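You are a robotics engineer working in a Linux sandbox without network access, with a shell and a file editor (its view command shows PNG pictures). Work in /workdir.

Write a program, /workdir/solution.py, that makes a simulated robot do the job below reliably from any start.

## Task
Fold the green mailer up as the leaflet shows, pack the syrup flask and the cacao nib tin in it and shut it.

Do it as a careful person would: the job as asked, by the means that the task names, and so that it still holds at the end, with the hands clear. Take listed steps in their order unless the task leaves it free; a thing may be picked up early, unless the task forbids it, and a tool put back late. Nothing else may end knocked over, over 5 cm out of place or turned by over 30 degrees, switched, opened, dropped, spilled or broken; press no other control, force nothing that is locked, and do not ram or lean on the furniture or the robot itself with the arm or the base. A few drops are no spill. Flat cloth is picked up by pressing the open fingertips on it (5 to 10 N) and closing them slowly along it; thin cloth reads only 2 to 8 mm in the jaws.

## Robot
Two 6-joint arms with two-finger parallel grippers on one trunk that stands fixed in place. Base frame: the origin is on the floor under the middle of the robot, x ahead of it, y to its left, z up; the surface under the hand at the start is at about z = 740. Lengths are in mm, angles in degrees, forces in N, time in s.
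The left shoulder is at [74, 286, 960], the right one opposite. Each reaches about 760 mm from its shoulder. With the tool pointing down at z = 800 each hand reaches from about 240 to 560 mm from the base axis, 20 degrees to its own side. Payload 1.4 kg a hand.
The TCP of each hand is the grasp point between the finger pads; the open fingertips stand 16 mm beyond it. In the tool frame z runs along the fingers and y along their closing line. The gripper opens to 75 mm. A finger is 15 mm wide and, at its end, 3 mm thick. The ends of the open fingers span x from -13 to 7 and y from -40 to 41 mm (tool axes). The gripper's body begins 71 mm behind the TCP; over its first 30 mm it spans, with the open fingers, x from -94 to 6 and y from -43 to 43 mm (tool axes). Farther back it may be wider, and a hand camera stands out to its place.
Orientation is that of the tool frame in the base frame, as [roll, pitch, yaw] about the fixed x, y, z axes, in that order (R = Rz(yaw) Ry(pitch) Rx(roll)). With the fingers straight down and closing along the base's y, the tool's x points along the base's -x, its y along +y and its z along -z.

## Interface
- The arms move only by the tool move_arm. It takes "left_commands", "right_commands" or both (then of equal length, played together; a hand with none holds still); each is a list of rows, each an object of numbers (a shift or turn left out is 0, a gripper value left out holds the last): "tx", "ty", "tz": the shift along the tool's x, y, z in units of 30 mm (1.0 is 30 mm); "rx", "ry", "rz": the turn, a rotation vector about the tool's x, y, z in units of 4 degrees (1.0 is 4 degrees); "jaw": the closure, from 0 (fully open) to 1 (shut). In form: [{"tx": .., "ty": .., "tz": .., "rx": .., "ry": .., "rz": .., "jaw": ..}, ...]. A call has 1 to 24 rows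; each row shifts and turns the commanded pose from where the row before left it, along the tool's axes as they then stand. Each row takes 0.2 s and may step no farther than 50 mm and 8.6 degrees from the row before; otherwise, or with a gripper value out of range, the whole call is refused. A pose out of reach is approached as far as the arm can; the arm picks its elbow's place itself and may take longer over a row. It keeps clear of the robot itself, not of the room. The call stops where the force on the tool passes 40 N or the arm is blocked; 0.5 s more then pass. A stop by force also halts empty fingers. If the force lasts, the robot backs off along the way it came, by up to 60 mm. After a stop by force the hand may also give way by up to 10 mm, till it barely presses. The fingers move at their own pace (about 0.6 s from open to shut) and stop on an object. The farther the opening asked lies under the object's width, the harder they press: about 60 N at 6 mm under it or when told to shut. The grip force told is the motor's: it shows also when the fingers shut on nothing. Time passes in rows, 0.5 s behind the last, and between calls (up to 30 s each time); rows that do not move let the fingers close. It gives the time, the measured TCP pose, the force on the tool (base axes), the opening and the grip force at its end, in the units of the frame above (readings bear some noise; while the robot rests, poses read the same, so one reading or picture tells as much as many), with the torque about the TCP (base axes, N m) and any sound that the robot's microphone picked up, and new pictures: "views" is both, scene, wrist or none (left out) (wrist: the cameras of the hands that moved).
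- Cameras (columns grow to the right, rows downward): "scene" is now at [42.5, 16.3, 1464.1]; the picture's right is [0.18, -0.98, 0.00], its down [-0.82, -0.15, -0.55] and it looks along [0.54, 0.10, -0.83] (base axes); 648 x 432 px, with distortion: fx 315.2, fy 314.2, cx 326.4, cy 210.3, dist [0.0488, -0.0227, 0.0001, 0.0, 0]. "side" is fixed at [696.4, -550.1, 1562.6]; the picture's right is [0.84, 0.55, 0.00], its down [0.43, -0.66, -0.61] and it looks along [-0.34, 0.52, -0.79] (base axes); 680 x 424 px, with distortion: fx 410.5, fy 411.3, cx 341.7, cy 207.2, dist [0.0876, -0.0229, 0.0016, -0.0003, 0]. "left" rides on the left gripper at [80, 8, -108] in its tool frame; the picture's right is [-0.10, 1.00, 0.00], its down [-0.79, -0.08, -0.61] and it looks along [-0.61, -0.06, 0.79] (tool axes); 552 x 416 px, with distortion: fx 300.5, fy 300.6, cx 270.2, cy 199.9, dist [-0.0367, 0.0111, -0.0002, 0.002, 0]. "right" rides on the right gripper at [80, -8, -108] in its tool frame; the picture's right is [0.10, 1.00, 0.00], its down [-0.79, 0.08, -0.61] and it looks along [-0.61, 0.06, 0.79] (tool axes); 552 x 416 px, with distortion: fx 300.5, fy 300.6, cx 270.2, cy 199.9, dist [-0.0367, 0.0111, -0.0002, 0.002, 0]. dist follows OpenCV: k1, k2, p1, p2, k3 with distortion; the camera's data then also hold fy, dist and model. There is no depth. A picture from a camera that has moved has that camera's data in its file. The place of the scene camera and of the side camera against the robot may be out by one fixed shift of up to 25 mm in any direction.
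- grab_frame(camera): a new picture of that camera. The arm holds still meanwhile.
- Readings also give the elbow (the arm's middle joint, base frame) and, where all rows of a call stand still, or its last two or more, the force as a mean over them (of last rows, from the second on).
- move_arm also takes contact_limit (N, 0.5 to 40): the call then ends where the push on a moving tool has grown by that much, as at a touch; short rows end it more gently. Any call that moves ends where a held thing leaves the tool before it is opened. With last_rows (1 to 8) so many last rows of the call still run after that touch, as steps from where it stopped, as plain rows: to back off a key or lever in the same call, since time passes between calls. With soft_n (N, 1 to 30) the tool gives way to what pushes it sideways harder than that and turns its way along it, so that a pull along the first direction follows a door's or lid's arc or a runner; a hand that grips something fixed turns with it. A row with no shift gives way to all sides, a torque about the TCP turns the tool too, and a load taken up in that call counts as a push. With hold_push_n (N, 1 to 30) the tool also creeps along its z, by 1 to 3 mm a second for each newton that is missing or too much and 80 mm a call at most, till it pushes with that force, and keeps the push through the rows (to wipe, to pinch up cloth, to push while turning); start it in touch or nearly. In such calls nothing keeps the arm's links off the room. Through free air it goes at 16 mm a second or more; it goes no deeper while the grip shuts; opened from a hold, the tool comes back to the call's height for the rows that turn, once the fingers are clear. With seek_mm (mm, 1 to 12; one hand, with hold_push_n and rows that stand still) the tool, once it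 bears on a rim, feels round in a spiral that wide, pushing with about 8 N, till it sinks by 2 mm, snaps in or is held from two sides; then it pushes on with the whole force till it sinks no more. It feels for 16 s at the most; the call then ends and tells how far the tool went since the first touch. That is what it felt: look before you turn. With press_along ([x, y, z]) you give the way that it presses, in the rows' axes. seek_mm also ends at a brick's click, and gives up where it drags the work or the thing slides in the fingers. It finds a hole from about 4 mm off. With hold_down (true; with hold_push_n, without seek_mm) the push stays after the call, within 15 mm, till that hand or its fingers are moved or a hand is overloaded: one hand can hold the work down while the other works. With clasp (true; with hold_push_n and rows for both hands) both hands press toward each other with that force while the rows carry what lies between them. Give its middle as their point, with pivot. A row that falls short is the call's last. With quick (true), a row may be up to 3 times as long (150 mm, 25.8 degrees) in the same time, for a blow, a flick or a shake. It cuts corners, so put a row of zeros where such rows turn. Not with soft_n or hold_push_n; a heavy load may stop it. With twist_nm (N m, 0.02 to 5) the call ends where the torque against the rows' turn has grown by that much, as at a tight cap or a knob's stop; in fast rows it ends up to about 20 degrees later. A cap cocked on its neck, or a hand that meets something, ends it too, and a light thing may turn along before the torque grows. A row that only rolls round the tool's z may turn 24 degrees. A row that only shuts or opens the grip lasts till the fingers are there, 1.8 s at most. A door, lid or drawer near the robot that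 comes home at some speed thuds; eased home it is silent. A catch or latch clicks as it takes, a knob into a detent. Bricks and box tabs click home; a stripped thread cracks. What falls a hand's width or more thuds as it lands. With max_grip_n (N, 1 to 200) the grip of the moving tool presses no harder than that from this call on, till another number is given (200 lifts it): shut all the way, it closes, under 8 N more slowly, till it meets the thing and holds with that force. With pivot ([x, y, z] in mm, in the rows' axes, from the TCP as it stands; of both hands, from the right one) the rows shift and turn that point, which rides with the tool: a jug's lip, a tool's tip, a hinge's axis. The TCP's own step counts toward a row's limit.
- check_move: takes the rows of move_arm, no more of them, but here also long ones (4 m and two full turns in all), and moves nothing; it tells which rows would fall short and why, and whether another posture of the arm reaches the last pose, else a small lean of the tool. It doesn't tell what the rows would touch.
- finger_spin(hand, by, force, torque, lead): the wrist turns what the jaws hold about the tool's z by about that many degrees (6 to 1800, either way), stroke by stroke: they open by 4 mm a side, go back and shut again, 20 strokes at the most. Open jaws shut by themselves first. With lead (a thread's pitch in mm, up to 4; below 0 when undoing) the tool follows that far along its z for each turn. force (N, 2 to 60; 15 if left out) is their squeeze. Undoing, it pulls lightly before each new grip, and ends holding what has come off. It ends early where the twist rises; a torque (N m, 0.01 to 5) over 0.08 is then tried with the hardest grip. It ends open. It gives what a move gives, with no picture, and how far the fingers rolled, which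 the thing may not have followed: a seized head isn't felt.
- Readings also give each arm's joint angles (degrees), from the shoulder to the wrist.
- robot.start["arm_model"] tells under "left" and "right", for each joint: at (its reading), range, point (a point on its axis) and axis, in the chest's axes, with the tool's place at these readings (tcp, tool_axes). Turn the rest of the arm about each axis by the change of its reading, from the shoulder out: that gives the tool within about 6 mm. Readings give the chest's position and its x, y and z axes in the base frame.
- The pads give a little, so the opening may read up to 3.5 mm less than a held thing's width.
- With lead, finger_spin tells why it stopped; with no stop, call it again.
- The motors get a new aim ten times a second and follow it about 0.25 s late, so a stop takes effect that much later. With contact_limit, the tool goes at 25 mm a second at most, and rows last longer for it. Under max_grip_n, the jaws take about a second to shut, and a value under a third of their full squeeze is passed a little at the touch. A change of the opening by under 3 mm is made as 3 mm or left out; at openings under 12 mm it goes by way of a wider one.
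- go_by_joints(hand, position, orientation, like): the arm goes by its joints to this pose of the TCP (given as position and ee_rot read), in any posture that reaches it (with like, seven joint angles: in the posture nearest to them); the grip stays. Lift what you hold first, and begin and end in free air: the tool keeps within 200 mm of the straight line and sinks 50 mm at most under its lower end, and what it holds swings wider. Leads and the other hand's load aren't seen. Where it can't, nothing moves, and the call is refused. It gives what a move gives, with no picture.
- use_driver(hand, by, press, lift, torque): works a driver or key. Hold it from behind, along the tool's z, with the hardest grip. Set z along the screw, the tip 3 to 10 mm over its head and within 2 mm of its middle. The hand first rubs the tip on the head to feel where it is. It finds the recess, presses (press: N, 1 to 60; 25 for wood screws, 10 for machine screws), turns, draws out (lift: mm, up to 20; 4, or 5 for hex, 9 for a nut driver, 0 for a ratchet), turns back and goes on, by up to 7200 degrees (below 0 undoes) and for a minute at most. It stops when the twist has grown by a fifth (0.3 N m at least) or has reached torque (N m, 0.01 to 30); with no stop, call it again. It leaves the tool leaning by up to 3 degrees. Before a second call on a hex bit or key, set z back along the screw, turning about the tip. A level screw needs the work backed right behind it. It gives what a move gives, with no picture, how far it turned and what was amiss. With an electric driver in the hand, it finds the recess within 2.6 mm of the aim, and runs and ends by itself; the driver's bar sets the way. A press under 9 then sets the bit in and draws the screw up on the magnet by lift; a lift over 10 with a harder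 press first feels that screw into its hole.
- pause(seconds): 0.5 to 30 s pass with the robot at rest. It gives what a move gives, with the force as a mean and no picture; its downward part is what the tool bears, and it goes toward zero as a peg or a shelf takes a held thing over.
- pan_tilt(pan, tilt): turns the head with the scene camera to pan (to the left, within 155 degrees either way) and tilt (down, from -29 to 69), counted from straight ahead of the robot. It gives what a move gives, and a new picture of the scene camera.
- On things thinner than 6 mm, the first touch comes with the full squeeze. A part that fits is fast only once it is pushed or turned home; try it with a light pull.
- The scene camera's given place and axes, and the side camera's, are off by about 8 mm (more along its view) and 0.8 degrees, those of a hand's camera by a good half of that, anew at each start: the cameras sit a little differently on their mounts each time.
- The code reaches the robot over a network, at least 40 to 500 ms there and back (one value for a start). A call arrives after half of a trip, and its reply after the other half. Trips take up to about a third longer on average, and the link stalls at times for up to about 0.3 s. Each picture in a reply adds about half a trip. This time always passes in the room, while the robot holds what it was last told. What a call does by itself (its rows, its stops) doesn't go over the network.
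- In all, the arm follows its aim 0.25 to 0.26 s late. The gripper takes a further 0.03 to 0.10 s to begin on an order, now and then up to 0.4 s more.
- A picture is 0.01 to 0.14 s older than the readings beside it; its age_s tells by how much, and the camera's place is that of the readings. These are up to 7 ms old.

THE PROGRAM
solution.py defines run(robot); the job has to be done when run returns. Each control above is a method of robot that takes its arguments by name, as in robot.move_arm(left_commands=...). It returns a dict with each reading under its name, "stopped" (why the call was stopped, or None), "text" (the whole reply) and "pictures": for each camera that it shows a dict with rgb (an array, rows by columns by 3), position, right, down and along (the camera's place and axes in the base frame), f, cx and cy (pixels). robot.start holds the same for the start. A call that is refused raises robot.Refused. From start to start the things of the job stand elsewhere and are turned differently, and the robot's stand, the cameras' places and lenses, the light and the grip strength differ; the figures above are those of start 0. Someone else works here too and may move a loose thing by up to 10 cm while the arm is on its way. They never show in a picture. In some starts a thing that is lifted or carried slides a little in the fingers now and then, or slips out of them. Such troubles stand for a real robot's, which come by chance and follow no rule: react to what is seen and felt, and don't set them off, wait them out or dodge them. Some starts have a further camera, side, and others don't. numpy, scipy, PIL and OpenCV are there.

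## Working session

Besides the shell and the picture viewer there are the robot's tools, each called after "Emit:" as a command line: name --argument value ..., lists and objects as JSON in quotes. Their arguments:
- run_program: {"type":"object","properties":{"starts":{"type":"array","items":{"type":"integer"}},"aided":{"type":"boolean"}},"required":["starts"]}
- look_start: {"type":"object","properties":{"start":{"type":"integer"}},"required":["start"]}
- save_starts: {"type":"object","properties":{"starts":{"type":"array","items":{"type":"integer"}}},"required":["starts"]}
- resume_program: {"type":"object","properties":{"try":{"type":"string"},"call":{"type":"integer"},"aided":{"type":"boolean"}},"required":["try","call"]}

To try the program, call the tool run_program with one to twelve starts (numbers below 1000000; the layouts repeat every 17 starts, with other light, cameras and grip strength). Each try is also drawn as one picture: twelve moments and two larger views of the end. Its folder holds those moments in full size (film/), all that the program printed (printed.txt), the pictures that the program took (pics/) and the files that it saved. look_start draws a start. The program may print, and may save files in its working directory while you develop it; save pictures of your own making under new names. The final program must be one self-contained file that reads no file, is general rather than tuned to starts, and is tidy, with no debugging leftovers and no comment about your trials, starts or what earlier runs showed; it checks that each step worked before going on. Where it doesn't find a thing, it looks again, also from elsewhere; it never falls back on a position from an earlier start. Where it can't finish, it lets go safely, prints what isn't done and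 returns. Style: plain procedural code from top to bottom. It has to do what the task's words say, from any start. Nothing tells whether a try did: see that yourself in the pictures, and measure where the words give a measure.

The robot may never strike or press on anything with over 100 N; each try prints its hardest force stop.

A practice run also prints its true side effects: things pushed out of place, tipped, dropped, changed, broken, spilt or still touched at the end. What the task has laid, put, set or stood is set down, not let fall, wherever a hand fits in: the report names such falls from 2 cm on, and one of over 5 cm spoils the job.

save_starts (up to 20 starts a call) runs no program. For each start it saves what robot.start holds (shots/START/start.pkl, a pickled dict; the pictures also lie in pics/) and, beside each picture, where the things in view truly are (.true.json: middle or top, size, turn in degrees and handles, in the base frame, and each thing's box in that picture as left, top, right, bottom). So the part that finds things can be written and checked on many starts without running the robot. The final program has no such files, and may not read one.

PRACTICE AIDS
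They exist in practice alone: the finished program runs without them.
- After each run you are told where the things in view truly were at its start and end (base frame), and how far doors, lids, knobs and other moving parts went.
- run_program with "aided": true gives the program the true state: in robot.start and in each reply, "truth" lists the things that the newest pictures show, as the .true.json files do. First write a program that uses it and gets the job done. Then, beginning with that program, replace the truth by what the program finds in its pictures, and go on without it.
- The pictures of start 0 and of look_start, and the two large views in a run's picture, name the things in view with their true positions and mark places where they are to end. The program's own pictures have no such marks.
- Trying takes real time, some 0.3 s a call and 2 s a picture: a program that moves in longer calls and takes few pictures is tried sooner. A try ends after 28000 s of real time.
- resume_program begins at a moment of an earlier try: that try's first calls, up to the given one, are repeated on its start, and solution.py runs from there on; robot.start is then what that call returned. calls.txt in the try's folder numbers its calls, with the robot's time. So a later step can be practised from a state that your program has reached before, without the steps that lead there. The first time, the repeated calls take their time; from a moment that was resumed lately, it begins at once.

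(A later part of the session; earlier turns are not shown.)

```bash
cd /workdir; sed -n 421,800p job.py
```

```text
    S['folds'][end] = 68
    go('left', *(shifted(here('left'), [0, 0, z]) for z in (8, 34)), step=12)


def rail(hand, x, z, down=0, inward=0, y=0, yaw=-90):
    """The slanted edges of the fingers laid level across a side of the mailer."""
    s = -side(hand)
    return at((s * x, y, z), ori(hand, yaw, 47), (-s * inward, 0, -down), (-5, 0, 0))


def close_end_walls():
    """Both left fingers press on the tops of the left ears and shut, which stands both end walls up."""
    go('left', rail('left', 72, 98), gap=75)
    bias = near('left', rail('left', 72, 82), tolerance=2, tries=2, mask=(0, 1, 0))
    go('left', shifted(rail('left', 72, 74), bias), shifted(rail('left', 72, 68, 8), bias), step=6)
    S['folds'].update(front=85, back=85)
    go('left', shifted(rail('left', 72, 66, 12), bias), step=1.5, gap=50, gradual=True)
    go('left', shifted(rail('left', 72, 62, 15), bias), step=1.5, gap=30, gradual=True)


def wrapping(hand, lean, x, z, inward=0, down=0, gap=58):
    s, R = -side(hand), rot(0, 20) @ pad(hand, lean)
    return at((s * x, -14, z), R, (-s * inward, 0, -down), finger(R, (s, 0, -.5), gap))


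def astride(hand, z, down=0, x=90):
    return at((-side(hand) * x, -8, z), rot(0, 19) @ pad(hand, 0), (0, 0, -down))


def wall_names(hand):
    return [hand + part for part in (' wall', ' top', ' lining')]


def rolled(hand):
    return sum(S['folds'].get(name, 0) for name in wall_names(hand)) > 245


def wrap(hand):
    """One finger stands the side wall up while the other rolls its lining over the ears; then they squeeze it."""
    G = lambda *f: S['folds'].update(zip(wall_names(hand), f), **{hand + ' front ear': 90, hand + ' back ear': 90})  # dev
    G(85, 0, 0)  # dev
    go(hand, wrapping(hand, 66, 170, 40), wrapping(hand, 62, 125, 50, 1), step=15, gap=58, gradual=True)
    G(90, 45, 10)  # dev
    near(hand, wrapping(hand, 52, 99, 54, 2.5, 1.5), step=12, mask=(1, 0, 1))
    G(90, 97, 25)  # dev
    go(hand, wrapping(hand, 25, 98, 56, 2, 3), wrapping(hand, 0, 98, 55, 0, 4), step=12)
    G(90, 90, 68)  # dev
    go(hand, wrapping(hand, 0, 97, 35, 0, 4, 46), wrapping(hand, 0, 96, 13, 0, 3, 35), step=6, gap=35, gradual=True)
    near(hand, wrapping(hand, 0, 96, 13, 0, 1, 35), mask=(0, 1, 1), tries=2)
    held = slack(shifted(S['aim'][hand], 5 * side(hand) * S['box'][1][:, 0]))._replace(point=np.zeros(3))
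    S['folds'].update(dict.fromkeys(wall_names(hand) + [hand + ' front ear', hand + ' back ear'], 90))
    go(hand, held, gap=0, gradual=True, step=4, max_grip_n=200, rest=4)


def lock(hand):
    """Squeezed, the tabs are over their slots: the fingers slide the lining down, then press the wall's top home."""
    held = S['aim'][hand]
    for _ in range(2):
        if opening(hand) > 10.5:
            go(hand, held, gap=0, rest=6)
    held = held._replace(push=vec(0, 0, -18, 0, 0, 0))
    go(hand, held, step=8)
    for grip in (13, 9, 6):
        go(hand, held, gap=0, max_grip_n=grip, rest=4)
    go(hand, astride(hand, 15), gap=30, max_grip_n=200, rest=2)
    go(hand, astride(hand, 110), at((-side(hand) * 150, -10, 130), ori(hand, -30, 35)))
    survey(scan=wall_names(hand))
    if not rolled(hand):
        return
    S['folds'].update(dict.fromkeys(wall_names(hand), 90))
    go(hand, rail(hand, 66, 100, y=-3, yaw=-86), gap=0)
    go(hand, rail(hand, 66, 78, y=-3, yaw=-86), rail(hand, 66, 72, 24, y=-3, yaw=-86), step=8, rest=1)
    go(hand, rail(hand, 66, 76, y=-3, yaw=-86), rail(hand, 66, 100, y=-3, yaw=-86),
       at((-side(hand) * 150, -10, 130), ori(hand, -30, 35)))


def roll_wall(hand):
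    """Roll a side wall over and lock it, till both its tabs have clicked."""
    clicks = S['clicks']
    for _ in range(3):
        if rolled(hand):
            go(hand, astride(hand, 110), astride(hand, 13), gap=36)
            go(hand, astride(hand, 13), gap=0, max_grip_n=200, rest=4)
        else:
            go(hand, wrapping(hand, 55, 250, 110, gap=20), wrapping(hand, 66, 235, 32, gap=20), gap=20)
            wrap(hand)
        lock(hand)
        if S['clicks'] >= clicks + 2:
            break
    survey(scan=wall_names(hand))
    return rolled(hand)


def close_right_wall():
    survey(*ENDS, 'left front ear', 'left back ear', *wall_names('right'))
    hold('right')
    go('left', rail('left', 120, 125, yaw=-60))
    for _ in range(3):
        for end in ENDS:
            if S['folds'][end] < 63:
                draw_wall(end)
        close_end_walls()
        folds = survey(*ENDS, scan=ENDS)
        if min(folds['front'], folds['back']) > 79:
            break
        go('left', slack(S['aim']['left']), rail('left', 72, 100), step=12)
        survey(*ENDS, 'left front ear', 'left back ear')
    else:
        raise Setback('the end walls do not stand up')
    unhold('right')
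    go('right', wrapping('right', 20, 130, 175), wrapping('right', 45, 215, 165))
    done = roll_wall('right')
    S['folds'].update(dict.fromkeys(wall_names('right'), 90))
    go('left', rail('left', 72, 62, 6, 2), rail('left', 56, 64, 4, 2), step=6)
    go('left', rail('left', 60, 100), rail('left', 150, 130, yaw=-40))
    park(*HANDS)
    return done


def close_left_wall():
    survey(*ENDS, 'left front ear', 'left back ear', scan=wall_names('left'))
    go('right', astride('right', 120), astride('right', 36), gap=44)
    go('right', astride('right', 36), gap=0, max_grip_n=200, rest=3)
    go('right', astride('right', 36, 12))
    for _ in range(3):
        if S['folds']['left wall'] > 28:
            break
        raise_door('left', (60, 64, 60, 2.5), (85, 60, 58, 2.5))
        go('left', *(on_door('left', *k) for k in ((60, 66, 58, 1), (40, 76, 60, 0), (35, 175, 60, 0))), step=20)
        survey(scan=['left wall'])
    done = S['folds']['left wall'] > 28 and roll_wall('left')
    go('right', astride('right', 36), gap=44, rest=2)
    go('right', astride('right', 125))
    park(*HANDS)
    if done:
        S['folds'].update(dict.fromkeys([*ENDS, *wall_names('left')], 90))
    return done


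# ---------------------------------------------------------------- packing

def in_mailer(name):
    """Whether an item's colour shows inside the mailer."""
    view = scene_view()
    inside = np.zeros(view.green.shape, np.uint8)
    cv2.fillConvexPoly(inside, np.int32(block(view, vec(165, 105, 50), S['place'])), 1)
    seen = cv2.findNonZero(cv2.morphologyEx(item_mask(view, name) & inside, cv2.MORPH_OPEN, np.ones((2, 2), np.uint8)))
    return seen is not None and len(seen) > .1 * cv2.contourArea(block(view, ITEMS[name], S['place']))


def pick(name):
    """Take an item across its width; gives the hand."""
    place = locate(name)
    hand = hand_for(place)
    if norm(from_shoulder(hand, place)) > 460 or abs(local(box_frame(place))[0][0]) < 230:
        slide_item(name, place)
        place = locate(name)

    def over(z):
        p = vec(*place[:2], TABLE + z)
        turns = [rot(2, place[2] + k) @ ori(hand, 90, 15) for k in (0, 180)]
        return spot((p, min(turns, key=lambda R: abs(ik(hand, (vec(*p[:2], TABLE), R))[0][5] + 20))))

    go(hand, *swing(hand, over(110)), over(55), gap=75)
    seen = find_item(wrist_view(hand), name)
    if seen is None or norm(seen[:2] - place[:2]) > 20:
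        raise Setback('the ' + name + ' is not where it was')
    place = vec(*(seen[:2] + place[:2]) / 2, place[2])
    near(hand, over(35), over(8), step=15, tolerance=2)
    go(hand, S['aim'][hand], gap=0, max_grip_n=25, rest=5)
    if not 46 < opening(hand) < 57:
        raise Setback('the ' + name + ' is not in the fingers')
    return hand, here(hand).p[2] - TABLE


def pack(name):
    survey()
    if name in S['packed'] and in_mailer(name):
        return True
    hand, height = pick(name)
    floor = CARD + sum(ITEMS[below][2] for below in S['packed'] if below != name)

    def inside(z, down=0, x=0):
        return at((-side(hand) * x, 5 - z * .14, height + floor + z + 3), ori(hand, 90, 15, 8), (0, 0, -down))

    S['packed'] = list(dict.fromkeys(S['packed'] + [name]))
    go(hand, shifted(S['aim'][hand], [0, 0, 100]), holding=True)
    go(hand, *swing(hand, inside(105 - floor, 0, 200)), holding=True)
    survey()
    go(hand, inside(100 - floor, 0, 100), inside(100 - floor), holding=True)
    bias = near(hand, inside(15), tolerance=2, step=20, holding=True)
    go(hand, shifted(inside(-1, 2), bias), step=8, holding=True)
    go(hand, slack(S['aim'][hand]), gap=60, rest=3)
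    go(hand, inside(100 - floor), inside(130 - floor, 0, 215))
    park(hand)
    return in_mailer(name)


# ---------------------------------------------------------------- the lid

WINGS = 'left wing', 'right wing'


def crease_wings():
    """Both hands pinch the wings and bend them forward, in turn far past square."""
    def on_wing(hand, angle, out=0):
        grip = vec(-side(hand) * (118 + out), 183.6 + out * .7, CARD / 2), rot(0, -90) @ ori(hand, 90, 52)
        S['folds'][hand + ' wing'] = angle  # dev
        return at(*compose(panel(hand + ' wing', {'back': 90, hand + ' wing': angle}), grip))

    angles = {h: S['folds'][h + ' wing'] for h in HANDS}
    go_both(lambda h: swing(h, on_wing(h, angles[h], 54)), gap=50)
    go_both(lambda h: on_wing(h, angles[h]), step=20)
    go_both(lambda h: on_wing(h, angles[h]), gap=0, max_grip_n=200, rest=2)
    if not all(.8 < opening(h) < 5 for h in HANDS):
        raise Setback('a wing is not in the fingers')
    set_place((385, 0, -90))
    for turns in (((25, 25), (50, 45), (82, 45), (116, 45)), ((85, 52), (60, 60), (60, 88), (60, 116)),
                  ((60, 88), (60, 60))):
        go_both(lambda h: [on_wing(h, pair[HANDS.index(h)]) for pair in turns], step=15)
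    go_both(lambda h: on_wing(h, 60), gap=30, rest=1)
    go_both(lambda h: on_wing(h, 60, 44))
    S['folds'].update(dict.fromkeys(WINGS, 60))


def squeeze_wings():
    """Astride the lid, the fingers press both wings flat against it, from where they spring back to square."""
    def astride_lid(hand, x, front, gap, inward=0):
        s = -side(hand)
        p, R = compose(panel('lid', {'back': 90}), (vec(s * x, 187.6, front), rot(0, -90) @ ori(hand, 90, 65)))
        return at(p, R, (-s * inward, 0, 0), finger(R, (0, -1, 0), gap))

    def path(*stops):
        return lambda h: [astride_lid(h, *stop) for stop in stops]

    go_both(lambda h: swing(h, astride_lid(h, 170, 70, 54)) + [astride_lid(h, 150, 38, 54)], gap=54)
    go_both(path((112, 38, 54)), step=15)
    S['folds'].update(dict.fromkeys(WINGS, 100))  # dev
    go_both(path((96, 41, 54, 2), (74, 42, 54, 4)), step=8)
    S['folds'].update(dict.fromkeys(WINGS, 172))  # dev
    go_both(path((54, 33, 40, 3), (45, 21, 24, 1.5), (41, 5, 6)), step=5, gap=0, gradual=True, max_grip_n=200, rest=2)
    S['folds'].update(dict.fromkeys(WINGS, 93))
    go_both(path((48, 25, 28), (80, 42, 54)), step=10, gap=54, gradual=True)
    go_both(path((170, 40, 54)))


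def fold_wings():
    folds = survey(scan=WINGS)
    if min(folds[name] for name in WINGS) < 50:
        crease_wings()
        folds = survey(scan=WINGS)
    for _ in range(2):
        if 50 <= min(folds[name] for name in WINGS) < 88:
            squeeze_wings()
            folds = survey(scan=WINGS)
    park(*HANDS)
    return min(folds[name] for name in WINGS) > 85


def crease_tuck():
    """The hand pinches the tuck flap and bends it forward, tipping the mailer back to have room for the turn."""
    def on_tuck(tilt, angle, out=0, back=0, down=0, moment=0):
        folds, tip_back = {'back': 90, 'lid': tilt / 10, 'tuck': angle}, rot(0, -tilt)
        grip = vec(40 + out / 2, 269.3 + out, CARD / 2), rot(0, -90) @ ori('right', 90, 28)
        pose = compose((vec(0, 58, 0) - tip_back @ [0, 58, 0], tip_back), compose(panel('tuck', folds), grip))
        S['folds'].update(folds)  # dev
        return at(*pose, (0, back, -down), twist=(moment, 0, 0))

    angle = np.clip(survey(scan=['tuck'])['tuck'], 0, 60)
    go('right', *swing('right', on_tuck(0, angle, 55)), gap=50)
    go('right', on_tuck(0, angle), step=20)
    pinch('right', on_tuck(0, angle))
    go('right', on_tuck(12, max(20, angle), 0, .2, 5, 90), on_tuck(25, 60, 0, -.6, 4.5, 200),
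       on_tuck(35, 95, 0, -.6, 4.5, 290), on_tuck(42, 119, 0, -1, 4.5, 350), step=15)
    go('right', on_tuck(32, 95, 0, -1, 3, 200), on_tuck(15, 72, 0, -.3, 3, 80), on_tuck(0, 58, 0, 0, 2), step=15)
    go('right', on_tuck(0, 58), gap=40, rest=1)
    go('right', on_tuck(0, 58, 45), shifted(on_tuck(0, 58, 45), 130 * S['box'][1][:, 0]))
    S['folds'].update(tuck=60, lid=0)
    return survey(scan=['tuck'])['tuck'] > 48


def shut_lid():
    """One finger bends the tuck flap under, the other bears on the lid; so held, the flap is led in behind the
    front wall, and the lid is pressed home."""
    def on_flap(lid, tuck, turn, gap, back=0, down=0, lean=55, r=42):
        folds, R = {'back': 90, 'lid': lid, 'tuck': tuck}, rot(0, turn) @ ori('right', 90, lean)
        S['folds'].update(folds)  # dev
        return at(on('tuck', folds, (-3, 235.3 + r, 0)), R, (0, back, -down), finger(R, (0, -1, 0), gap, 5))

    over, axes = shifted(on_flap(0, 60, -20, 68, r=50), [0, 0, 14]), S['box'][1]
    go('right', on_flap(2, 57, 10, 68)._replace(p=over.p + axes @ [45, -20, 35]), shifted(over, axes @ [10, 0, 15]),
       over, gap=68)
    go('right', on_flap(1, 62, -22, 68, -.3, .8, r=50), on_flap(7, 88, -24, 68, .4, 2.4, r=44), step=8)
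    near('right', on_flap(7, 113, -26, 68, .8, 3.8), step=8, mask=(0, 0, 1), tolerance=2.5)
    near('right', on_flap(8, 115, -26, 46, 0, 3), step=8, gap=46, gradual=True, rest=1, mask=(0, 0, 1), tolerance=2.5)
    track('right', *(on_flap(lid, 116, lid - 35, 46, -1.2, 3, 55 - lid / 4) for lid in (20, 32, 44, 54, 63)), step=10)
    p, R = local(tip('right'))
    rear = p + R @ finger(R, (0, 1, 0), 46, 5)

    def on_lid(gap, turn, y, z, down):
        Q = rot(0, turn) @ ori('right', 90, 42)
        return at((rear[0], rear[1] + y, z), Q, (0, -.8, -down), finger(Q, (0, 1, 0), gap, 5))

    S['folds'].update(lid=70, tuck=103)  # dev
    go('right', on_lid(53, 14, -1, rear[2] - 3, 4.5), step=6, gap=53, gradual=True)
    go('right', on_lid(66, -8, -3, rear[2] - 8, 4.5), step=6, gap=66, gradual=True)
    S['folds'].update(lid=90, tuck=90)
    go('right', on_lid(66, -12, -7, 79, 5), on_lid(66, -12, -8, 69, 12), step=8)
    go('right', on_lid(66, -12, -8, 76, 0), on_lid(66, -5, -8, 150, 0))
    park('right')
    return survey(scan=['lid', 'tuck'])['lid'] > 82


# ---------------------------------------------------------------- the job

def withdraw():
    """Open the fingers, draw the hands back along them and take them out of the way."""
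    for h in HANDS:
        try:
            rest_at_reading(h)
            held = spot(tip(h))
            S['aim'][h] = held
            if held.p[2] < 900 or abs(held.p[1]) < 300:
                go(h, held, gap=min(75, opening(h) + 20), max_grip_n=200, rest=2)
                back = shifted(held, vec(0, 0, 15) - 60 * held.R[:, 2] * [.5, 1, 1])
                go(h, back, shifted(back, [0, 0, max(0, 890 - back.p[2])]), step=20)
            go(h, *swing(h, spot((vec(290, 340 * side(h), 935), DOWN))))
        except Setback:
            continue


def attempt(step, *arguments):
    """Try a step till its own check says that it is done."""
    for _ in range(3):
        try:
            if step(*arguments):
                return True
        except Setback as setback:
            S['why'] = str(setback)
            withdraw()
    return False


STEPS = [('finding the mailer', measure_arms),
         ('making room round the flask', clear_item, 'syrup flask'),
         ('making room round the tin', clear_item, 'cacao nib tin'),
         ('raising the front and back wall', raise_end_walls),
         ('setting the mailer straight', straighten, (368, 0, -90), (14, 20, 4)),
         ('folding the left ears in', fold_ears, 'left'),
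         ('folding the right ears in', fold_ears, 'right'),
         ('creasing the right wall', crease_right_wall),
         ('rolling the right wall over', close_right_wall),
         ('rolling the left wall over', close_left_wall),
         ('packing the flask', pack, 'syrup flask'),
         ('packing the tin', pack, 'cacao nib tin'),
         ('folding the wings', fold_wings),
         ('folding the tuck flap', crease_tuck),
         ('shutting the lid', shut_lid)]


def run(robot):
    begin(robot)
    S.update(folds={}, packed=[], why='')
    S['mount'] = {h: compose(invert(reading(h)), camera_pose(robot.start['pictures'][h])) for h in HANDS}
    for k, (_, step, *arguments) in enumerate(STEPS):
        if not attempt(step, *arguments):
            withdraw()
            print('Not done:', ', '.join(what for what, *_ in STEPS[k:]) + '.', S['why'])
            return
    print('The mailer is folded, packed and shut.')
```

```bash
cd /workdir; cat mailer.py eyes.py; cat harness.py mk.py
```

```text
# ---------------------------------------------------------------- the mailer

# each panel's parent, a point of its crease, the way it extends from there and its corners, in the flat blank
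PANELS = {
    'base': (None, (0, 0), (0, 0), [(-93.2, -56.5), (93.2, -56.5), (93.2, 56.5), (-93.2, 56.5)]),
    'front': ('base', (0, -56.5), (0, -1), [(-90, -124.6), (90, -124.6), (90, -56.5), (-90, -56.5)]),
    'back': ('base', (0, 56.5), (0, 1), [(-90, 56.5), (90, 56.5), (90, 125.6), (-90, 125.6)]),
    'lid': ('back', (0, 125.6), (0, 1), [(-82, 125.6), (82, 125.6), (82, 235.3), (-82, 235.3)]),
    'tuck': ('lid', (0, 235.3), (0, 1), [(-77.7, 235.3), (77.7, 235.3), (77.7, 283), (72, 293), (60, 297.3),
                                         (-60, 297.3), (-72, 293), (-77.7, 283)])}
for which in HANDS:
    for part, parent, corners in (
            (' wall', 'base', [(93.2, 57.2), (93.2, -57.2), (162.3, -57.2), (162.3, 57.2)]),
            (' top', which + ' wall', [(162.3, 53.2), (162.3, -53.2), (169, -53.2), (169, 53.2)]),
            (' lining', which + ' top', [(169, 53.2), (169, -53.2), (236.5, -50.8), (236.5, 50.8)]),
            (' front ear', 'front', [(90, -58.8), (90, -122.5), (120, -121), (143, -108), (143, -59.5)]),
            (' back ear', 'back', [(90, 58.8), (90, 122.5), (120, 121), (143, 108), (143, 59.5)]),
            (' wing', 'lid', [(82, 127), (82, 229), (142.5, 207.5), (142.5, 174), (125, 148.7), (104, 133)])):
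        PANELS[which + part] = (parent, (-side(which) * corners[0][0], 0), (-side(which), 0),
                                [(-side(which) * x, y) for x, y in corners])


def panel(name, folds):
    """The pose that takes the flat blank to where this panel is, given the angles of the creases."""
    parent, point, way, _ = PANELS[name]
    if parent is None:
        return np.zeros(3), np.eye(3)
    point, R = vec(*point, CARD / 2), rv(vec(way[1], -way[0], 0) * folds.get(name, 0))
    return compose(panel(parent, folds), (point - R @ point, R))


def on(name, folds, point):
    p, R = panel(name, folds)
    return p + R @ vec(*point)


def cut_sides(name):
    """The sides of a panel that are cut edges, not creases."""
    corners = np.array(PANELS[name][3])
    creases = [(point, way) for key, (parent, point, way, _) in PANELS.items() if parent and name in (key, parent)]
    pairs = [[k, (k + 1) % len(corners)] for k in range(len(corners))]
    return [pair for pair in pairs if all(abs((corners[pair] - point) @ way).max() > .1 for point, way in creases)]


CUTS = {name: cut_sides(name) for name in PANELS}
SLOTS = np.array([[(x * u, y * v, CARD) for u, v in ((85.3, 17.5), (90, 17.5), (90, 41), (85.3, 41))]
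                  for x in (1, -1) for y in (1, -1)])


def ori(hand, yaw=0, out=0, back=0):
    """Fingers down in the mailer's axes: yaw 0 has the camera to the front, 90 to the hand's own side;
    the hand leans out to that side and back toward the robot."""
    s = side(hand)
    return rv([back, -s * out, 0]) @ rot(2, 90 - s * yaw) @ DOWN


def at(p, R, push=(0, 0, 0), point=(0, 0, 0), twist=(0, 0, 0)):
    """A spot given in the mailer's axes."""
    axes = S['box'][1]
    return spot(compose(S['box'], (vec(*p), R)), axes @ vec(*push), point, axes @ vec(*twist))


def local(pose):
    return compose(invert(S['box']), pose)


# ---------------------------------------------------------------- seeing the mailer

PLATE = [(170, -400, 893), (170, 400, 893), (-100, 400, 893), (-100, -400, 893)]
View = namedtuple('View', 'picture pose colours green known')


def balanced(picture):
    """The picture with the table top made white."""
    rgb = cv2.GaussianBlur(picture['rgb'].astype(np.float32), (0, 0), .5)
    light = rgb.min(2)
    return rgb / np.median(rgb[light >= np.percentile(light, 80)], 0)


def view_of(picture, pose):
    """How much of each pixel is green card, and which pixels the robot does not hide."""
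    colours, square = balanced(picture), np.ones((3, 3), np.uint8)
    excess = colours[..., 1] - colours[..., 0]
    tint = excess / (colours[..., 1] + colours[..., 0] + .03)
    pure = np.clip((tint / np.median(np.r_[.25, tint[tint > .12]]) - .3) / .45, 0, 1)
    wide = np.ones((5, 5), np.uint8)
    share = np.clip(1.12 * excess / np.maximum(cv2.dilate(cv2.blur(excess, (3, 3)), wide), .05), 0, 1)
    green = np.maximum(pure, share * cv2.dilate(pure, wide))
    links, hands = np.zeros((2, *green.shape), np.uint8)
    for h in HANDS:
        tips, _, joints, _ = (value[0] for value in chain(h, ik(h, reading(h))[0]))
        for mask, a, b, width in ((links, joints[1], joints[2], 100), (links, joints[2], joints[3], 95),
                                  (hands, joints[3], tips, 280)):
            depth = ((a + b) / 2 - pose[0]) @ pose[1][:, 2]
            if depth > 150:
                cv2.line(mask, *np.int32(project(picture, pose, [a, b])).tolist(), 1, int(picture['f'] * width / depth))
    cv2.fillConvexPoly(links, np.int32(project(picture, pose, PLATE)), 1)
    dark = cv2.morphologyEx(hands & (colours.max(2) < .52) & (pure < .3), cv2.MORPH_OPEN, np.ones((4, 4), np.uint8))
    return View(picture, pose, colours, green, np.float32(links | cv2.dilate(dark, square, iterations=2) == 0))


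def drawn(view, place, folds, window):
    """The mailer's green faces as they would show in a window (left, top, width, height) of a view."""
    pose = compose(invert(box_frame(place)), view.pose)
    canvas, slabs = np.zeros((window[3] * 3, window[2] * 3), np.uint8), []
    for name, (_, _, _, corners) in PANELS.items():
        p, R = panel(name, folds)
        heights = (0, CARD) if (pose[0] - p) @ R[:, 2] > CARD / 2 else (CARD, 0)
        slabs.append((name, np.array([[(x, y, z) for x, y in corners] for z in heights]) @ R.T + p))

    def pixels(points):
        return np.int32((project(view.picture, pose, points) - window[:2] + 1 / 3) * 48)

    for name, slab in sorted(slabs, key=lambda s: -norm(s[1].mean((0, 1)) - pose[0])):
        far, near = pixels(slab)
        cv2.fillConvexPoly(canvas, cv2.convexHull(np.vstack([far, near])), 255, 8, 4)
        for i, j in CUTS[name]:
            cv2.fillConvexPoly(canvas, np.array([far[i], far[j], near[j], near[i]]), 0, 8, 4)
        cv2.fillConvexPoly(canvas, near, 255, 8, 4)
        if name == 'base':
            cv2.fillPoly(canvas, list(pixels(SLOTS)), 0, 8, 4)
    return np.float32(cv2.resize(canvas, window[2:], interpolation=cv2.INTER_AREA)) / 255


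def search_mailer(view, place, folds, turns):
    """Where in the whole picture the mailer fits best."""
    signs, best = (2 * view.green - 1) * view.known, (-np.inf, None)
    size = signs.shape[::-1]
    for turn in turns:
        u, v = np.int32(project(view.picture, view.pose, vec(*place[:2], TABLE))).tolist()
        shape = drawn(view, place + [0, 0, turn], folds, (u - 150, v - 150, 300, 300))
        scores = cv2.filter2D(signs, -1, shape, anchor=(150, 150), borderType=cv2.BORDER_CONSTANT)
        if scores.max() > best[0]:
            best = scores.max(), vec(*on_table(view, np.unravel_index(scores.T.argmax(), size))[:2], place[2] + turn)
    return best[1]


def on_table(view, pixel, height=0):
    """The point of a level over the table that shows at a pixel."""
    ray = vec(0, 0, 1)
    for _ in range(6):
        ray[:2] += (pixel - project(view.picture, (np.zeros(3), np.eye(3)), ray * 100)) / view.picture['f']
    ray = view.pose[1] @ ray
    return view.pose[0] + ray * (TABLE + height - view.pose[0][2]) / ray[2]


def fit_mailer(view, place, folds, free=(), scan=()):
    """The mailer's place and the angles of the free creases that match a view best, and the share left amiss.
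    The creases in scan are tried through their whole range."""
    names = list(dict.fromkeys([*scan, *free]))
    reach = np.array([(x, y, z) for x in (-260, 260) for y in (-150, 320) for z in (0, 130)], float)
    corners = project(view.picture, compose(invert(box_frame(place)), view.pose), reach)
    low, high = (np.int32(np.clip(c, 0, view.green.shape[::-1])).tolist() for c in (corners.min(0), corners.max(0)))
    window = *low, high[0] - low[0], high[1] - low[1]
    green, known = (image[low[1]:high[1], low[0]:high[0]] for image in (view.green, view.known))
    x = vec(*place, *(folds.get(name, 0) for name in names))
    steps = vec(1.5, 1.5, .5, *[2.5] * len(names))

    def misses(y, blur):
        wrong = (drawn(view, y[:3], {**folds, **dict(zip(names, y[3:]))}, window) - green) * known
        return cv2.GaussianBlur(wrong, (0, 0), blur).ravel()

    for blur in (3, 1.5, .8):
        for k in range(3, 3 + len(scan) * (blur > 1)):
            trials = [np.r_[x[:k], angle, x[k + 1:]] for angle in (x[k], *range(0, 121, 8))]
            x = min(trials, key=lambda y: norm(misses(y, .8)))
        for _ in range(4):
            r = misses(x, blur)
            J = np.array([misses(x + d, blur) - misses(x - d, blur) for d in np.diag(steps)]).T / 2
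            move_by = -np.linalg.solve(J.T @ J + .02 * np.eye(len(x)), J.T @ r)
            x = min((x + steps * np.clip(move_by * f, -6, 6) for f in (0, .5, 1, 2)), key=lambda y: norm(misses(y, blur)))
            if abs(move_by).max() < .15:
                break
    folds = {**folds, **dict(zip(names, x[3:].tolist()))}
    shape = drawn(view, x[:3], folds, window) * known
    near_it = cv2.dilate(shape, np.ones((9, 9), np.uint8)) > .5
    return x[:3], folds, float((abs(misses(x, 1.2)).reshape(shape.shape)[near_it] > .5).sum() / (shape.sum() + 1))


# ---------------------------------------------------------------- seeing the flask and the tin

# length (without the flask's cap), width and height
ITEMS = {'syrup flask': vec(92, 52, 22), 'cacao nib tin': vec(80, 52, 20)}


def item_mask(view, name):
    """The pixels that have an item's colour."""
    red, green, blue = np.moveaxis(view.colours, 2, 0)
    warm = (red - blue > .22 * (red + blue) + .015) & (red > 1.1 * green)
    return np.uint8(warm & ((red > .55) & (red - blue > .3) if name == 'syrup flask' else red < .62))


def block(view, size, place, floor=0):
    """The outline in a view of a block that stands on the table."""
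    corners = np.array([(x, y, z) for x in (-.5, .5) for y in (-.5, .5) for z in (0, 1)]) * size + [0, 0, floor]
    p, R = box_frame(place)
    return cv2.convexHull(np.float32(project(view.picture, view.pose, corners @ R.T + p)))[:, 0]


def find_item(view, name):
    """The place (x, y, turn) of an item that lies flat on the table, or None."""
    size, found = ITEMS[name], []
    red, green, blue = np.moveaxis(view.colours, 2, 0)
    stain = np.clip(2 * (red - blue) if name == 'syrup flask' else 1.7 - 2 * green - view.green, 0, 1)

    def contrasts(place, width):
        outline = block(view, size - [1, 1, 0], place)
        sides = np.roll(outline, -1, 0) - outline
        lengths = np.hypot(*sides.T)
        points = outline[:, None] + np.linspace(.1, .9, 9)[:, None] * sides[:, None]
        normals = (sides[:, ::-1] * [1, -1] / lengths[:, None])[:, None] * width
        steps = sample(stain, points - normals) - sample(stain, points + normals)
        return steps, sample(view.known, points) * lengths[:, None] / (9 * lengths.sum())

    def score(place, width):
        return -np.multiply(*contrasts(place, width)).sum()

    mask = cv2.morphologyEx(item_mask(view, name), cv2.MORPH_CLOSE, np.ones((5, 5), np.uint8))
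    for contour in cv2.findContours(mask, cv2.RETR_EXTERNAL, cv2.CHAIN_APPROX_NONE)[0]:
        place = vec(*on_table(view, np.float32(cv2.minAreaRect(contour)[0]), size[2] * .7)[:2], 0)
        area = cv2.contourArea(block(view, size, place))
        if not (150 < place[0] < 850 and abs(place[1]) < 750
                and .35 * area < cv2.contourArea(cv2.convexHull(contour)) < 1.5 * area):
            continue
        pixel = area ** .5 / 30
        place = min((place + [x, y, turn] for x in (-7, 0, 7) for y in (-7, 0, 7) for turn in range(-90, 90, 12)),
                    key=lambda guess: score(guess, 2 * pixel))
        for width in (1.6 * pixel, max(.9, .6 * pixel)):
            place = minimize(score, place, width, 'Nelder-Mead',
                             options=dict(initial_simplex=place + 3 * np.eye(4, 3), xatol=.2, fatol=.002)).x
        steps, weights = contrasts(place, max(1.2, pixel))
        found.append(((weights * (steps > .2)).sum(), place))
    sure, place = max(found, key=lambda f: f[0], default=(0, None))
    return place if sure > .62 else None


import pickle, time, zlib, base64, sys, traceback
np.set_printoptions(precision=0, suppress=True, linewidth=250)
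CAP=1100; LOG=[]; CALLS=[0]; TRUE={}; SEEN={}; REC=[]; PICS=[0]
NAME={'front wall':'front','back wall':'back','lid':'lid','tuck flap':'tuck'}
for h_ in HANDS:
    for a_,b_ in (('outer wall','wall'),('wall top','top'),('inner wall','lining'),('front ear','front ear'),('back ear','back ear'),('lid wing','wing')): NAME[h_+' '+a_]=h_+' '+b_
def short(n): return n if ' ' not in n else n[0].upper()+''.join(w[0] for w in n.split()[1:]) if 'ear' in n else n[0].upper()+n.split()[1][:3]
def log(*a):
    with open('out.txt','a') as f: f.write(' '.join(str(x) for x in a)+'\n')
def iv(v): return '('+' '.join('%d'%round(x) for x in v)+')'
class Spy:
    def __init__(s,r): s.r=r; s.start=r.start
    def __getattr__(s,n):
        f=getattr(s.r,n)
        def g(**k):
            o=f(**k); CALLS[0]+=1
            if o.get('t',0)>s.start['t']+CAP: raise SystemError('time cap')
            for t in o.get('truth',[]):
                if 'now' in t and t['name'][13:] in NAME: TRUE[NAME[t['name'][13:]]]=round(t['now'])
                elif t['name']=='green mailer': TRUE['box']=iv([*t['centre'],t['yaw'],t['tilt']])
                elif t['name'] in ITEMS: TRUE[t['name'][:5]]=iv([*t['centre'],t['yaw'],t['tilt']])
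            if n=='move_arm': moved(k,o)
            return o
        return g
def changes():
    o=['%s=%s'%(short(k),v) for k,v in TRUE.items() if v!=SEEN.get(k,0) and (isinstance(v,str) or abs(v-SEEN.get(k,0))>1)]
    SEEN.update({k:v for k,v in TRUE.items() if isinstance(v,str) or abs(v-SEEN.get(k,0))>1}); return ' '.join(o)
def caller():
    f=sys._getframe(2)
    while f and f.f_code.co_name in ('g','moved','move','go','go_both','near','track','pinch','<listcomp>','<lambda>','survey','survey_','scene_view','<genexpr>','wrist_view','find_item_'): f=f.f_back
    return '%s:%d'%(f.f_code.co_name,f.f_lineno-OFFSET)
def moved(k,o):
    S['reply']=o; parts=[]; B=S.get('box',(np.zeros(3),np.eye(3)))
    for h in HANDS:
        if h+'_commands' in k:
            p=here(h).p; d=B[1].T@(S['aim'][h].p-p)
            parts.append('%s%s lag%s F%s o%.0f'%(h[0],iv(B[1].T@(p-B[0])),iv(d),iv(B[1].T@vec(*o[h+'_ft_force'])),o[h+'_opening']))
    log(CALLS[0],'t%.0f'%o['t'],caller(),*parts,'|',changes(),*['!! '+str(o[x])[:150] for x in ('heard','stopped') if o.get(x)],*(['!! SHORT'] if 'as far as the arm can' in o['text'] else []))
survey_,fit_,find_item_,attempt_,calibrate_,withdraw_,run_=survey,fit_mailer,find_item,attempt,calibrate,withdraw,run
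LAST=[None]
def fit_mailer(view,place,folds,free=(),scan=()):
    r=fit_(view,place,folds,free,scan); LAST[0]=r[2]
    REC.append(dict(call=CALLS[0],pose=view.pose,known=np.packbits(view.known>.5),place=place,folds=dict(folds),free=tuple(free),scan=tuple(scan),out=r,true=dict(TRUE),picture={k:v for k,v in view.picture.items() if k!='rgb'},jpg=cv2.imencode('.png',view.picture['rgb'])[1] if r[2]>9 else None))
    return r
def survey(*free,**k):
    t=time.process_time(); who=caller()
    try: return survey_(*free,**k)
    finally:
        names=list(dict.fromkeys([*k.get('scan',()),*free]))
        log(CALLS[0],'  SURVEY',who,iv(S['place']),'true',TRUE.get('box'),'amiss %.2f'%LAST[0],*['%s %.0f/%s'%(short(n),S['folds'].get(n,0),TRUE.get(n)) for n in names],'cpu %.1f'%(time.process_time()-t),'|',changes())
def find_item(view,name):
    r=find_item_(view,name); log(CALLS[0],'  ITEM',name,None if r is None else iv(r),'true',TRUE.get(name[:5])); return r
def calibrate(views,tips,*a):
    t=time.process_time(); r=calibrate_(views,tips,*a)
    log('  CAL',[len(v) for v in views.values()],[len(v) for v in tips.values()],'rms %.2f'%r,iv(S['place']),'true',TRUE.get('box'),'cpu %.1f'%(time.process_time()-t)); return r
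def withdraw():
    log('  WITHDRAW',S['why'])
    for c in ('side','scene'):
        if c in S['robot'].start['pictures'] or c in S.get('cameras',()): S['robot'].grab_frame(camera=c)
    log(CALLS[0],'   ',changes()); withdraw_()
def plain(x):
    if isinstance(x,Spot): return ('Spot',*x)
    if isinstance(x,dict): return {k:plain(v) for k,v in x.items()}
    return x
def unplain(x):
    if isinstance(x,tuple) and x and isinstance(x[0],str) and x[0]=='Spot': return Spot(*x[1:])
    if isinstance(x,dict): return {k:unplain(v) for k,v in x.items()}
    return x
STAGE=[0]; FIRST=[0]
def attempt(step,*a):
    k=STAGE[0]; STAGE[0]+=1
    if k<FIRST[0] or k>UPTO: return True
    if k==FIRST[0] and ST:
        S.update(unplain(STATE[0]['S'])); TRUE.update(STATE[0]['true']); SEEN.update(TRUE); CALLS[0]=STATE[0]['calls']; S['reply']={**STATE[0]['reply'],'pictures':{}}
    S.setdefault('cameras',list(S['robot'].start.get('pictures',{})))
    state=dict(S=plain({x:v for x,v in S.items() if x not in('robot','reply')}),true=TRUE,calls=CALLS[0],stage=k,reply={x:v for x,v in S['reply'].items() if x not in('pictures','truth')})
    open('s%d.state'%k,'w').write(base64.b64encode(zlib.compress(pickle.dumps(state))).decode())
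    log('== STAGE',k,step.__name__,*a,'call',CALLS[0],'t',S['reply']['t'],'real %.0f'%(time.time()-T0))
    def tried(*a):
        r=step(*a); log('== RESULT',k,step.__name__,r,'|',' '.join('%s=%s'%(short(n),v) for n,v in TRUE.items() if v)); return r
    try: return attempt_(tried,*a)
    finally: pickle.dump(REC,open('rec.pkl','wb'))
STATE=[]; T0=time.time()
def run(robot):
    spy=Spy(robot)
    if ST:
        states=[pickle.loads(zlib.decompress(base64.b64decode(s))) for s in ST]
        STATE.append(min(states,key=lambda s:sum(norm(vec(*s['reply'][h+'_joint angles'])-robot.start[h+'_joint angles']) for h in HANDS if h+'_joint angles' in robot.start)+abs(s['reply']['t']-robot.start['t'])))
        FIRST[0]=STATE[0]['stage']; spy.start={**STATE[0]['reply'],'pictures':{h:dict(position=[0,0,0],right=[1,0,0],down=[0,1,0],along=[0,0,1]) for h in HANDS}}
    try: run_(spy)
    except Exception:
        log('CRASH',traceback.format_exc()); print('CRASH')
    log('== END t',S['reply']['t'],'real %.0f'%(time.time()-T0))
"""python3 mk.py [final] | [upto=K] [runs/xxx/sK.state ...]"""
import sys,py_compile
parts=[''.join(l for l in open(f) if not l.rstrip().endswith('# dev')) for f in ('arms.py','cams.py','mailer.py','eyes.py','job.py')]
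src=''.join(parts)
if sys.argv[1:]!=['final']:
    upto=[int(a[5:]) for a in sys.argv[1:] if a.startswith('upto=')] or [99]
    off=''.join(parts[:4]).count('\n')
    src+='\nOFFSET=%d; UPTO=%d\nST=%r\n'%(off,upto[0],[open(a).read() for a in sys.argv[1:] if a.endswith('.state')])+open('harness.py').read()
    open('job_built.py','w').write(parts[4])
open('solution.py','w').write(src); py_compile.compile('solution.py',doraise=True); print(src.count('\n'),'lines')
```

```bash
cd /workdir; awk '/== STAGE 8/{f=1} f' runs/046_start5/out.txt | cut -c1-210 | head -75
```

```text
== STAGE 8 close_right_wall call 134 t 363.5 real 1269
135   SURVEY close_right_wall:504 (369 3 -90) true (372 4 741 -89 0) amiss 0.00 back 45/47 front 56/54 Lfe 93/89 Lbe 84/80 Rwal 62/61 Rtop -2/1 Rlin 4/1 cpu 1.2 | 
136 t371 hold:322 r(40 -9 42) lag(1 -1 -2) F(0 -1 2) o30 | 
137 t374 hold:323 r(33 -1 9) lag(5 -3 -6) F(0 0 19) o30 | 
138 t377 close_right_wall:506 l(-121 0 127) lag(1 0 -2) F(0 -1 0) o30 | 
139 t379 draw_wall:412 l(-74 58 101) lag(0 3 -1) F(0 -1 0) o24 | 
140 t381 draw_wall:413 l(-76 62 72) lag(2 -1 -2) F(0 0 5) o24 | back=45
141 t384 draw_wall:414 l(-74 17 63) lag(0 9 3) F(-1 1 5) o24 | back=84 lid=-3
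142 t386 draw_wall:416 l(-74 13 95) lag(0 5 2) F(-1 0 0) o24 | back=68 lid=-1
143 t387 draw_wall:412 l(-74 -49 102) lag(0 1 -2) F(0 2 0) o24 | 
144 t390 draw_wall:413 l(-73 -45 73) lag(-1 -2 -3) F(-1 -1 5) o24 | Lfe=92 front=58
145 t391 draw_wall:414 l(-74 -22 67) lag(0 -4 -1) F(-1 0 4) o24 | front=77
146 t394 draw_wall:416 l(-74 -27 99) lag(0 5 1) F(0 -2 -1) o24 | Lfe=89 front=71
147 t395 close_end_walls:427 l(-72 -4 98) lag(0 4 0) F(-1 -1 0) o75 | 
148 t397 close_end_walls:428 l(-72 -2 83) lag(0 2 -1) F(1 0 0) o75 | 
149 t399 close_end_walls:429 l(-72 0 70) lag(0 0 -2) F(-1 1 11) o74 | 
150 t401 close_end_walls:431 l(-74 1 67) lag(2 -1 -1) F(0 3 14) o50 | front=81 back=71
151 t402 close_end_walls:432 l(-76 3 61) lag(4 -3 1) F(-1 0 18) o29 | Lfe=86 front=91 back=78 Lbe=78
152   SURVEY close_right_wall:512 (370 2 -89) true (372 4 741 -89 0) amiss 0.00 back 79/78 front 91/91 cpu 0.6 | 
153 t407 close_right_wall:515 l(-73 -3 99) lag(1 3 1) F(0 2 -1) o30 | front=71 back=68
154   SURVEY close_right_wall:516 (369 2 -90) true (372 4 741 -89 0) amiss 0.00 back 67/68 front 72/71 Lfe 88/87 Lbe 88/79 cpu 0.9 | 
155 t410 close_end_walls:427 l(-72 -2 99) lag(0 2 -1) F(0 0 0) o74 | 
156 t411 close_end_walls:428 l(-72 -1 84) lag(0 1 -2) F(0 0 0) o74 | 
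157 t413 close_end_walls:429 l(-73 2 70) lag(1 -2 -2) F(-1 1 10) o74 | back=66 Lbe=80
158 t415 close_end_walls:431 l(-74 2 66) lag(2 -2 0) F(-2 -1 15) o49 | front=81 back=75
159 t416 close_end_walls:432 l(-75 4 60) lag(3 -4 2) F(-1 -1 18) o29 | front=89 back=83 Lbe=78
160   SURVEY close_right_wall:512 (370 2 -89) true (372 4 741 -89 0) amiss 0.00 back 84/83 front 88/89 cpu 0.7 | 
161 t421 unhold:329 r(51 -28 145) lag(-1 1 5) F(1 1 -2) o30 | 
162 t423 close_right_wall:520 r(216 -13 165) lag(-1 -1 0) F(-2 -2 0) o30 | 
163 t425 roll_wall:494 r(235 -13 32) lag(0 -1 0) F(-1 -1 2) o21 | 
164 t428 wrap:454 r(124 -13 50) lag(1 -1 0) F(2 2 -2) o58 | box=(372 4 742 -89 0) Rfe=89 Rwal=89 Rbe=89
165 t430 wrap:455 r(101 -15 52) lag(-2 1 2) F(2 0 -1) o58 | Rtop=46 Rlin=11
166 t433 wrap:456 r(100 -24 48) lag(-2 10 7) F(1 -1 2) o58 | box=(372 4 741 -89 0) Rtop=84 Rlin=37
167 t436 wrap:457 r(94 -15 11) lag(2 1 2) F(0 0 2) o35 | Rlin=74
168 t437 wrap:458 r(95 -16 11) lag(1 2 2) F(1 0 1) o35 | 
169 t440 wrap:461 r(90 -15 11) lag(1 1 2) F(-2 -1 -1) o9 | box=(372 5 741 -89 0) Rtop=69 Rlin=111
170 t442 lock:471 r(83 -11 12) lag(8 -3 1) F(-3 2 17) o9 | 
171 t444 lock:473 r(83 -10 12) lag(8 -4 1) F(-2 1 14) o9 | 
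172 t446 lock:473 r(83 -11 11) lag(8 -3 2) F(-2 2 14) o9 | Rtop=76 Rlin=104
173 t448 lock:473 r(83 -11 9) lag(8 -3 4) F(-3 2 12) o9 | 
174 t450 lock:474 r(91 -7 15) lag(-1 -1 0) F(0 -1 1) o30 | 
175 t453 lock:475 r(151 -9 129) lag(-1 -1 1) F(-1 0 0) o30 | 
176   SURVEY lock:476 (370 4 -90) true (372 5 741 -89 0) amiss 0.00 Rwal 90/90 Rtop 49/76 Rlin 56/103 cpu 1.2 | 
177 t458 roll_wall:494 r(236 -13 31) lag(-1 -1 1) F(-2 -2 1) o20 | 
178 t462 wrap:454 r(124 -14 51) lag(1 0 -1) F(1 2 -1) o58 | 
179 t463 wrap:455 r(96 -17 51) lag(3 3 3) F(0 -1 0) o58 | 
180 t464 wrap:455 r(98 -18 54) lag(4 4 3) F(-1 1 -1) o58 | 
181 t467 wrap:456 r(104 -24 45) lag(-6 10 10) F(2 -2 0) o58 | 
182 t470 wrap:457 r(98 -20 8) lag(-2 6 5) F(-1 0 0) o35 | 
183 t471 wrap:458 r(99 -20 8) lag(-3 6 5) F(0 -1 -1) o35 | 
184 t472 wrap:458 r(98 -13 12) lag(-2 5 6) F(0 -1 0) o35 | box=(372 5 742 -89 0)
185 t475 wrap:461 r(91 -10 13) lag(0 2 5) F(-1 0 0) o9 | Rtop=74 Rlin=106
186 t477 lock:471 r(84 -6 14) lag(7 -2 4) F(-2 3 16) o9 | box=(372 5 741 -89 0)
187 t479 lock:473 r(84 -6 14) lag(7 -2 4) F(-2 1 14) o9 | 
188 t481 lock:473 r(85 -7 13) lag(6 -1 5) F(-2 2 12) o9 | Rtop=77 Rlin=103
189 t483 lock:473 r(85 -9 9) lag(6 1 9) F(-2 3 12) o9 | 
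190 t485 lock:474 r(89 -4 15) lag(1 -4 0) F(0 -1 0) o30 | box=(372 5 742 -89 0)
191 t488 lock:475 r(150 -9 129) lag(0 -1 1) F(0 -2 -1) o30 | box=(372 5 741 -89 0)
192   SURVEY lock:476 (369 4 -90) true (372 5 741 -89 0) amiss 0.00 Rwal 90/90 Rtop 91/77 Rlin 11/102 cpu 1.2 | 
193 t494 roll_wall:494 r(236 -13 31) lag(-1 -1 1) F(-2 -1 1) o20 | box=(372 5 742 -89 0)
194 t497 wrap:454 r(123 -12 50) lag(2 -2 0) F(0 1 0) o58 | box=(372 5 741 -89 0)
195 t498 wrap:455 r(96 -17 52) lag(3 3 2) F(1 2 0) o58 | 
196 t500 wrap:455 r(98 -19 53) lag(4 5 4) F(-1 -1 -1) o58 | 
197 t502 wrap:456 r(103 -23 45) lag(-5 9 10) F(1 0 0) o58 | 
198 t505 wrap:457 r(98 -19 8) lag(-2 5 5) F(1 1 0) o35 | 
199 t506 wrap:458 r(99 -20 8) lag(-3 6 5) F(-1 0 1) o35 | 
200 t507 wrap:458 r(99 -12 12) lag(-3 3 6) F(0 0 0) o35 | box=(372 5 742 -89 0)
201 t510 wrap:461 r(92 -11 13) lag(-1 2 5) F(0 0 0) o9 | Rtop=75 Rlin=105
202 t512 lock:471 r(84 -6 14) lag(7 -2 4) F(-1 2 15) o9 | box=(372 5 741 -89 0)
203 t514 lock:473 r(85 -7 13) lag(6 -1 5) F(-2 2 14) o9 | 
204 t516 lock:473 r(85 -7 13) lag(6 -1 5) F(-2 2 11) o9 | 
205 t518 lock:473 r(85 -8 9) lag(6 -1 9) F(-3 2 10) o9 | Rtop=78 Rlin=102
206 t520 lock:474 r(91 -4 16) lag(-1 -4 -1) F(-1 1 1) o30 | box=(372 5 742 -89 0)
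207 t523 lock:475 r(150 -9 129) lag(0 -1 1) F(0 -1 0) o30 | box=(372 5 741 -89 0)
208   SURVEY lock:476 (369 3 -90) true (372 5 741 -89 0) amiss 0.00 Rwal 90/90 Rtop 18/78 Rlin 89/102 cpu 1.2 | 
```

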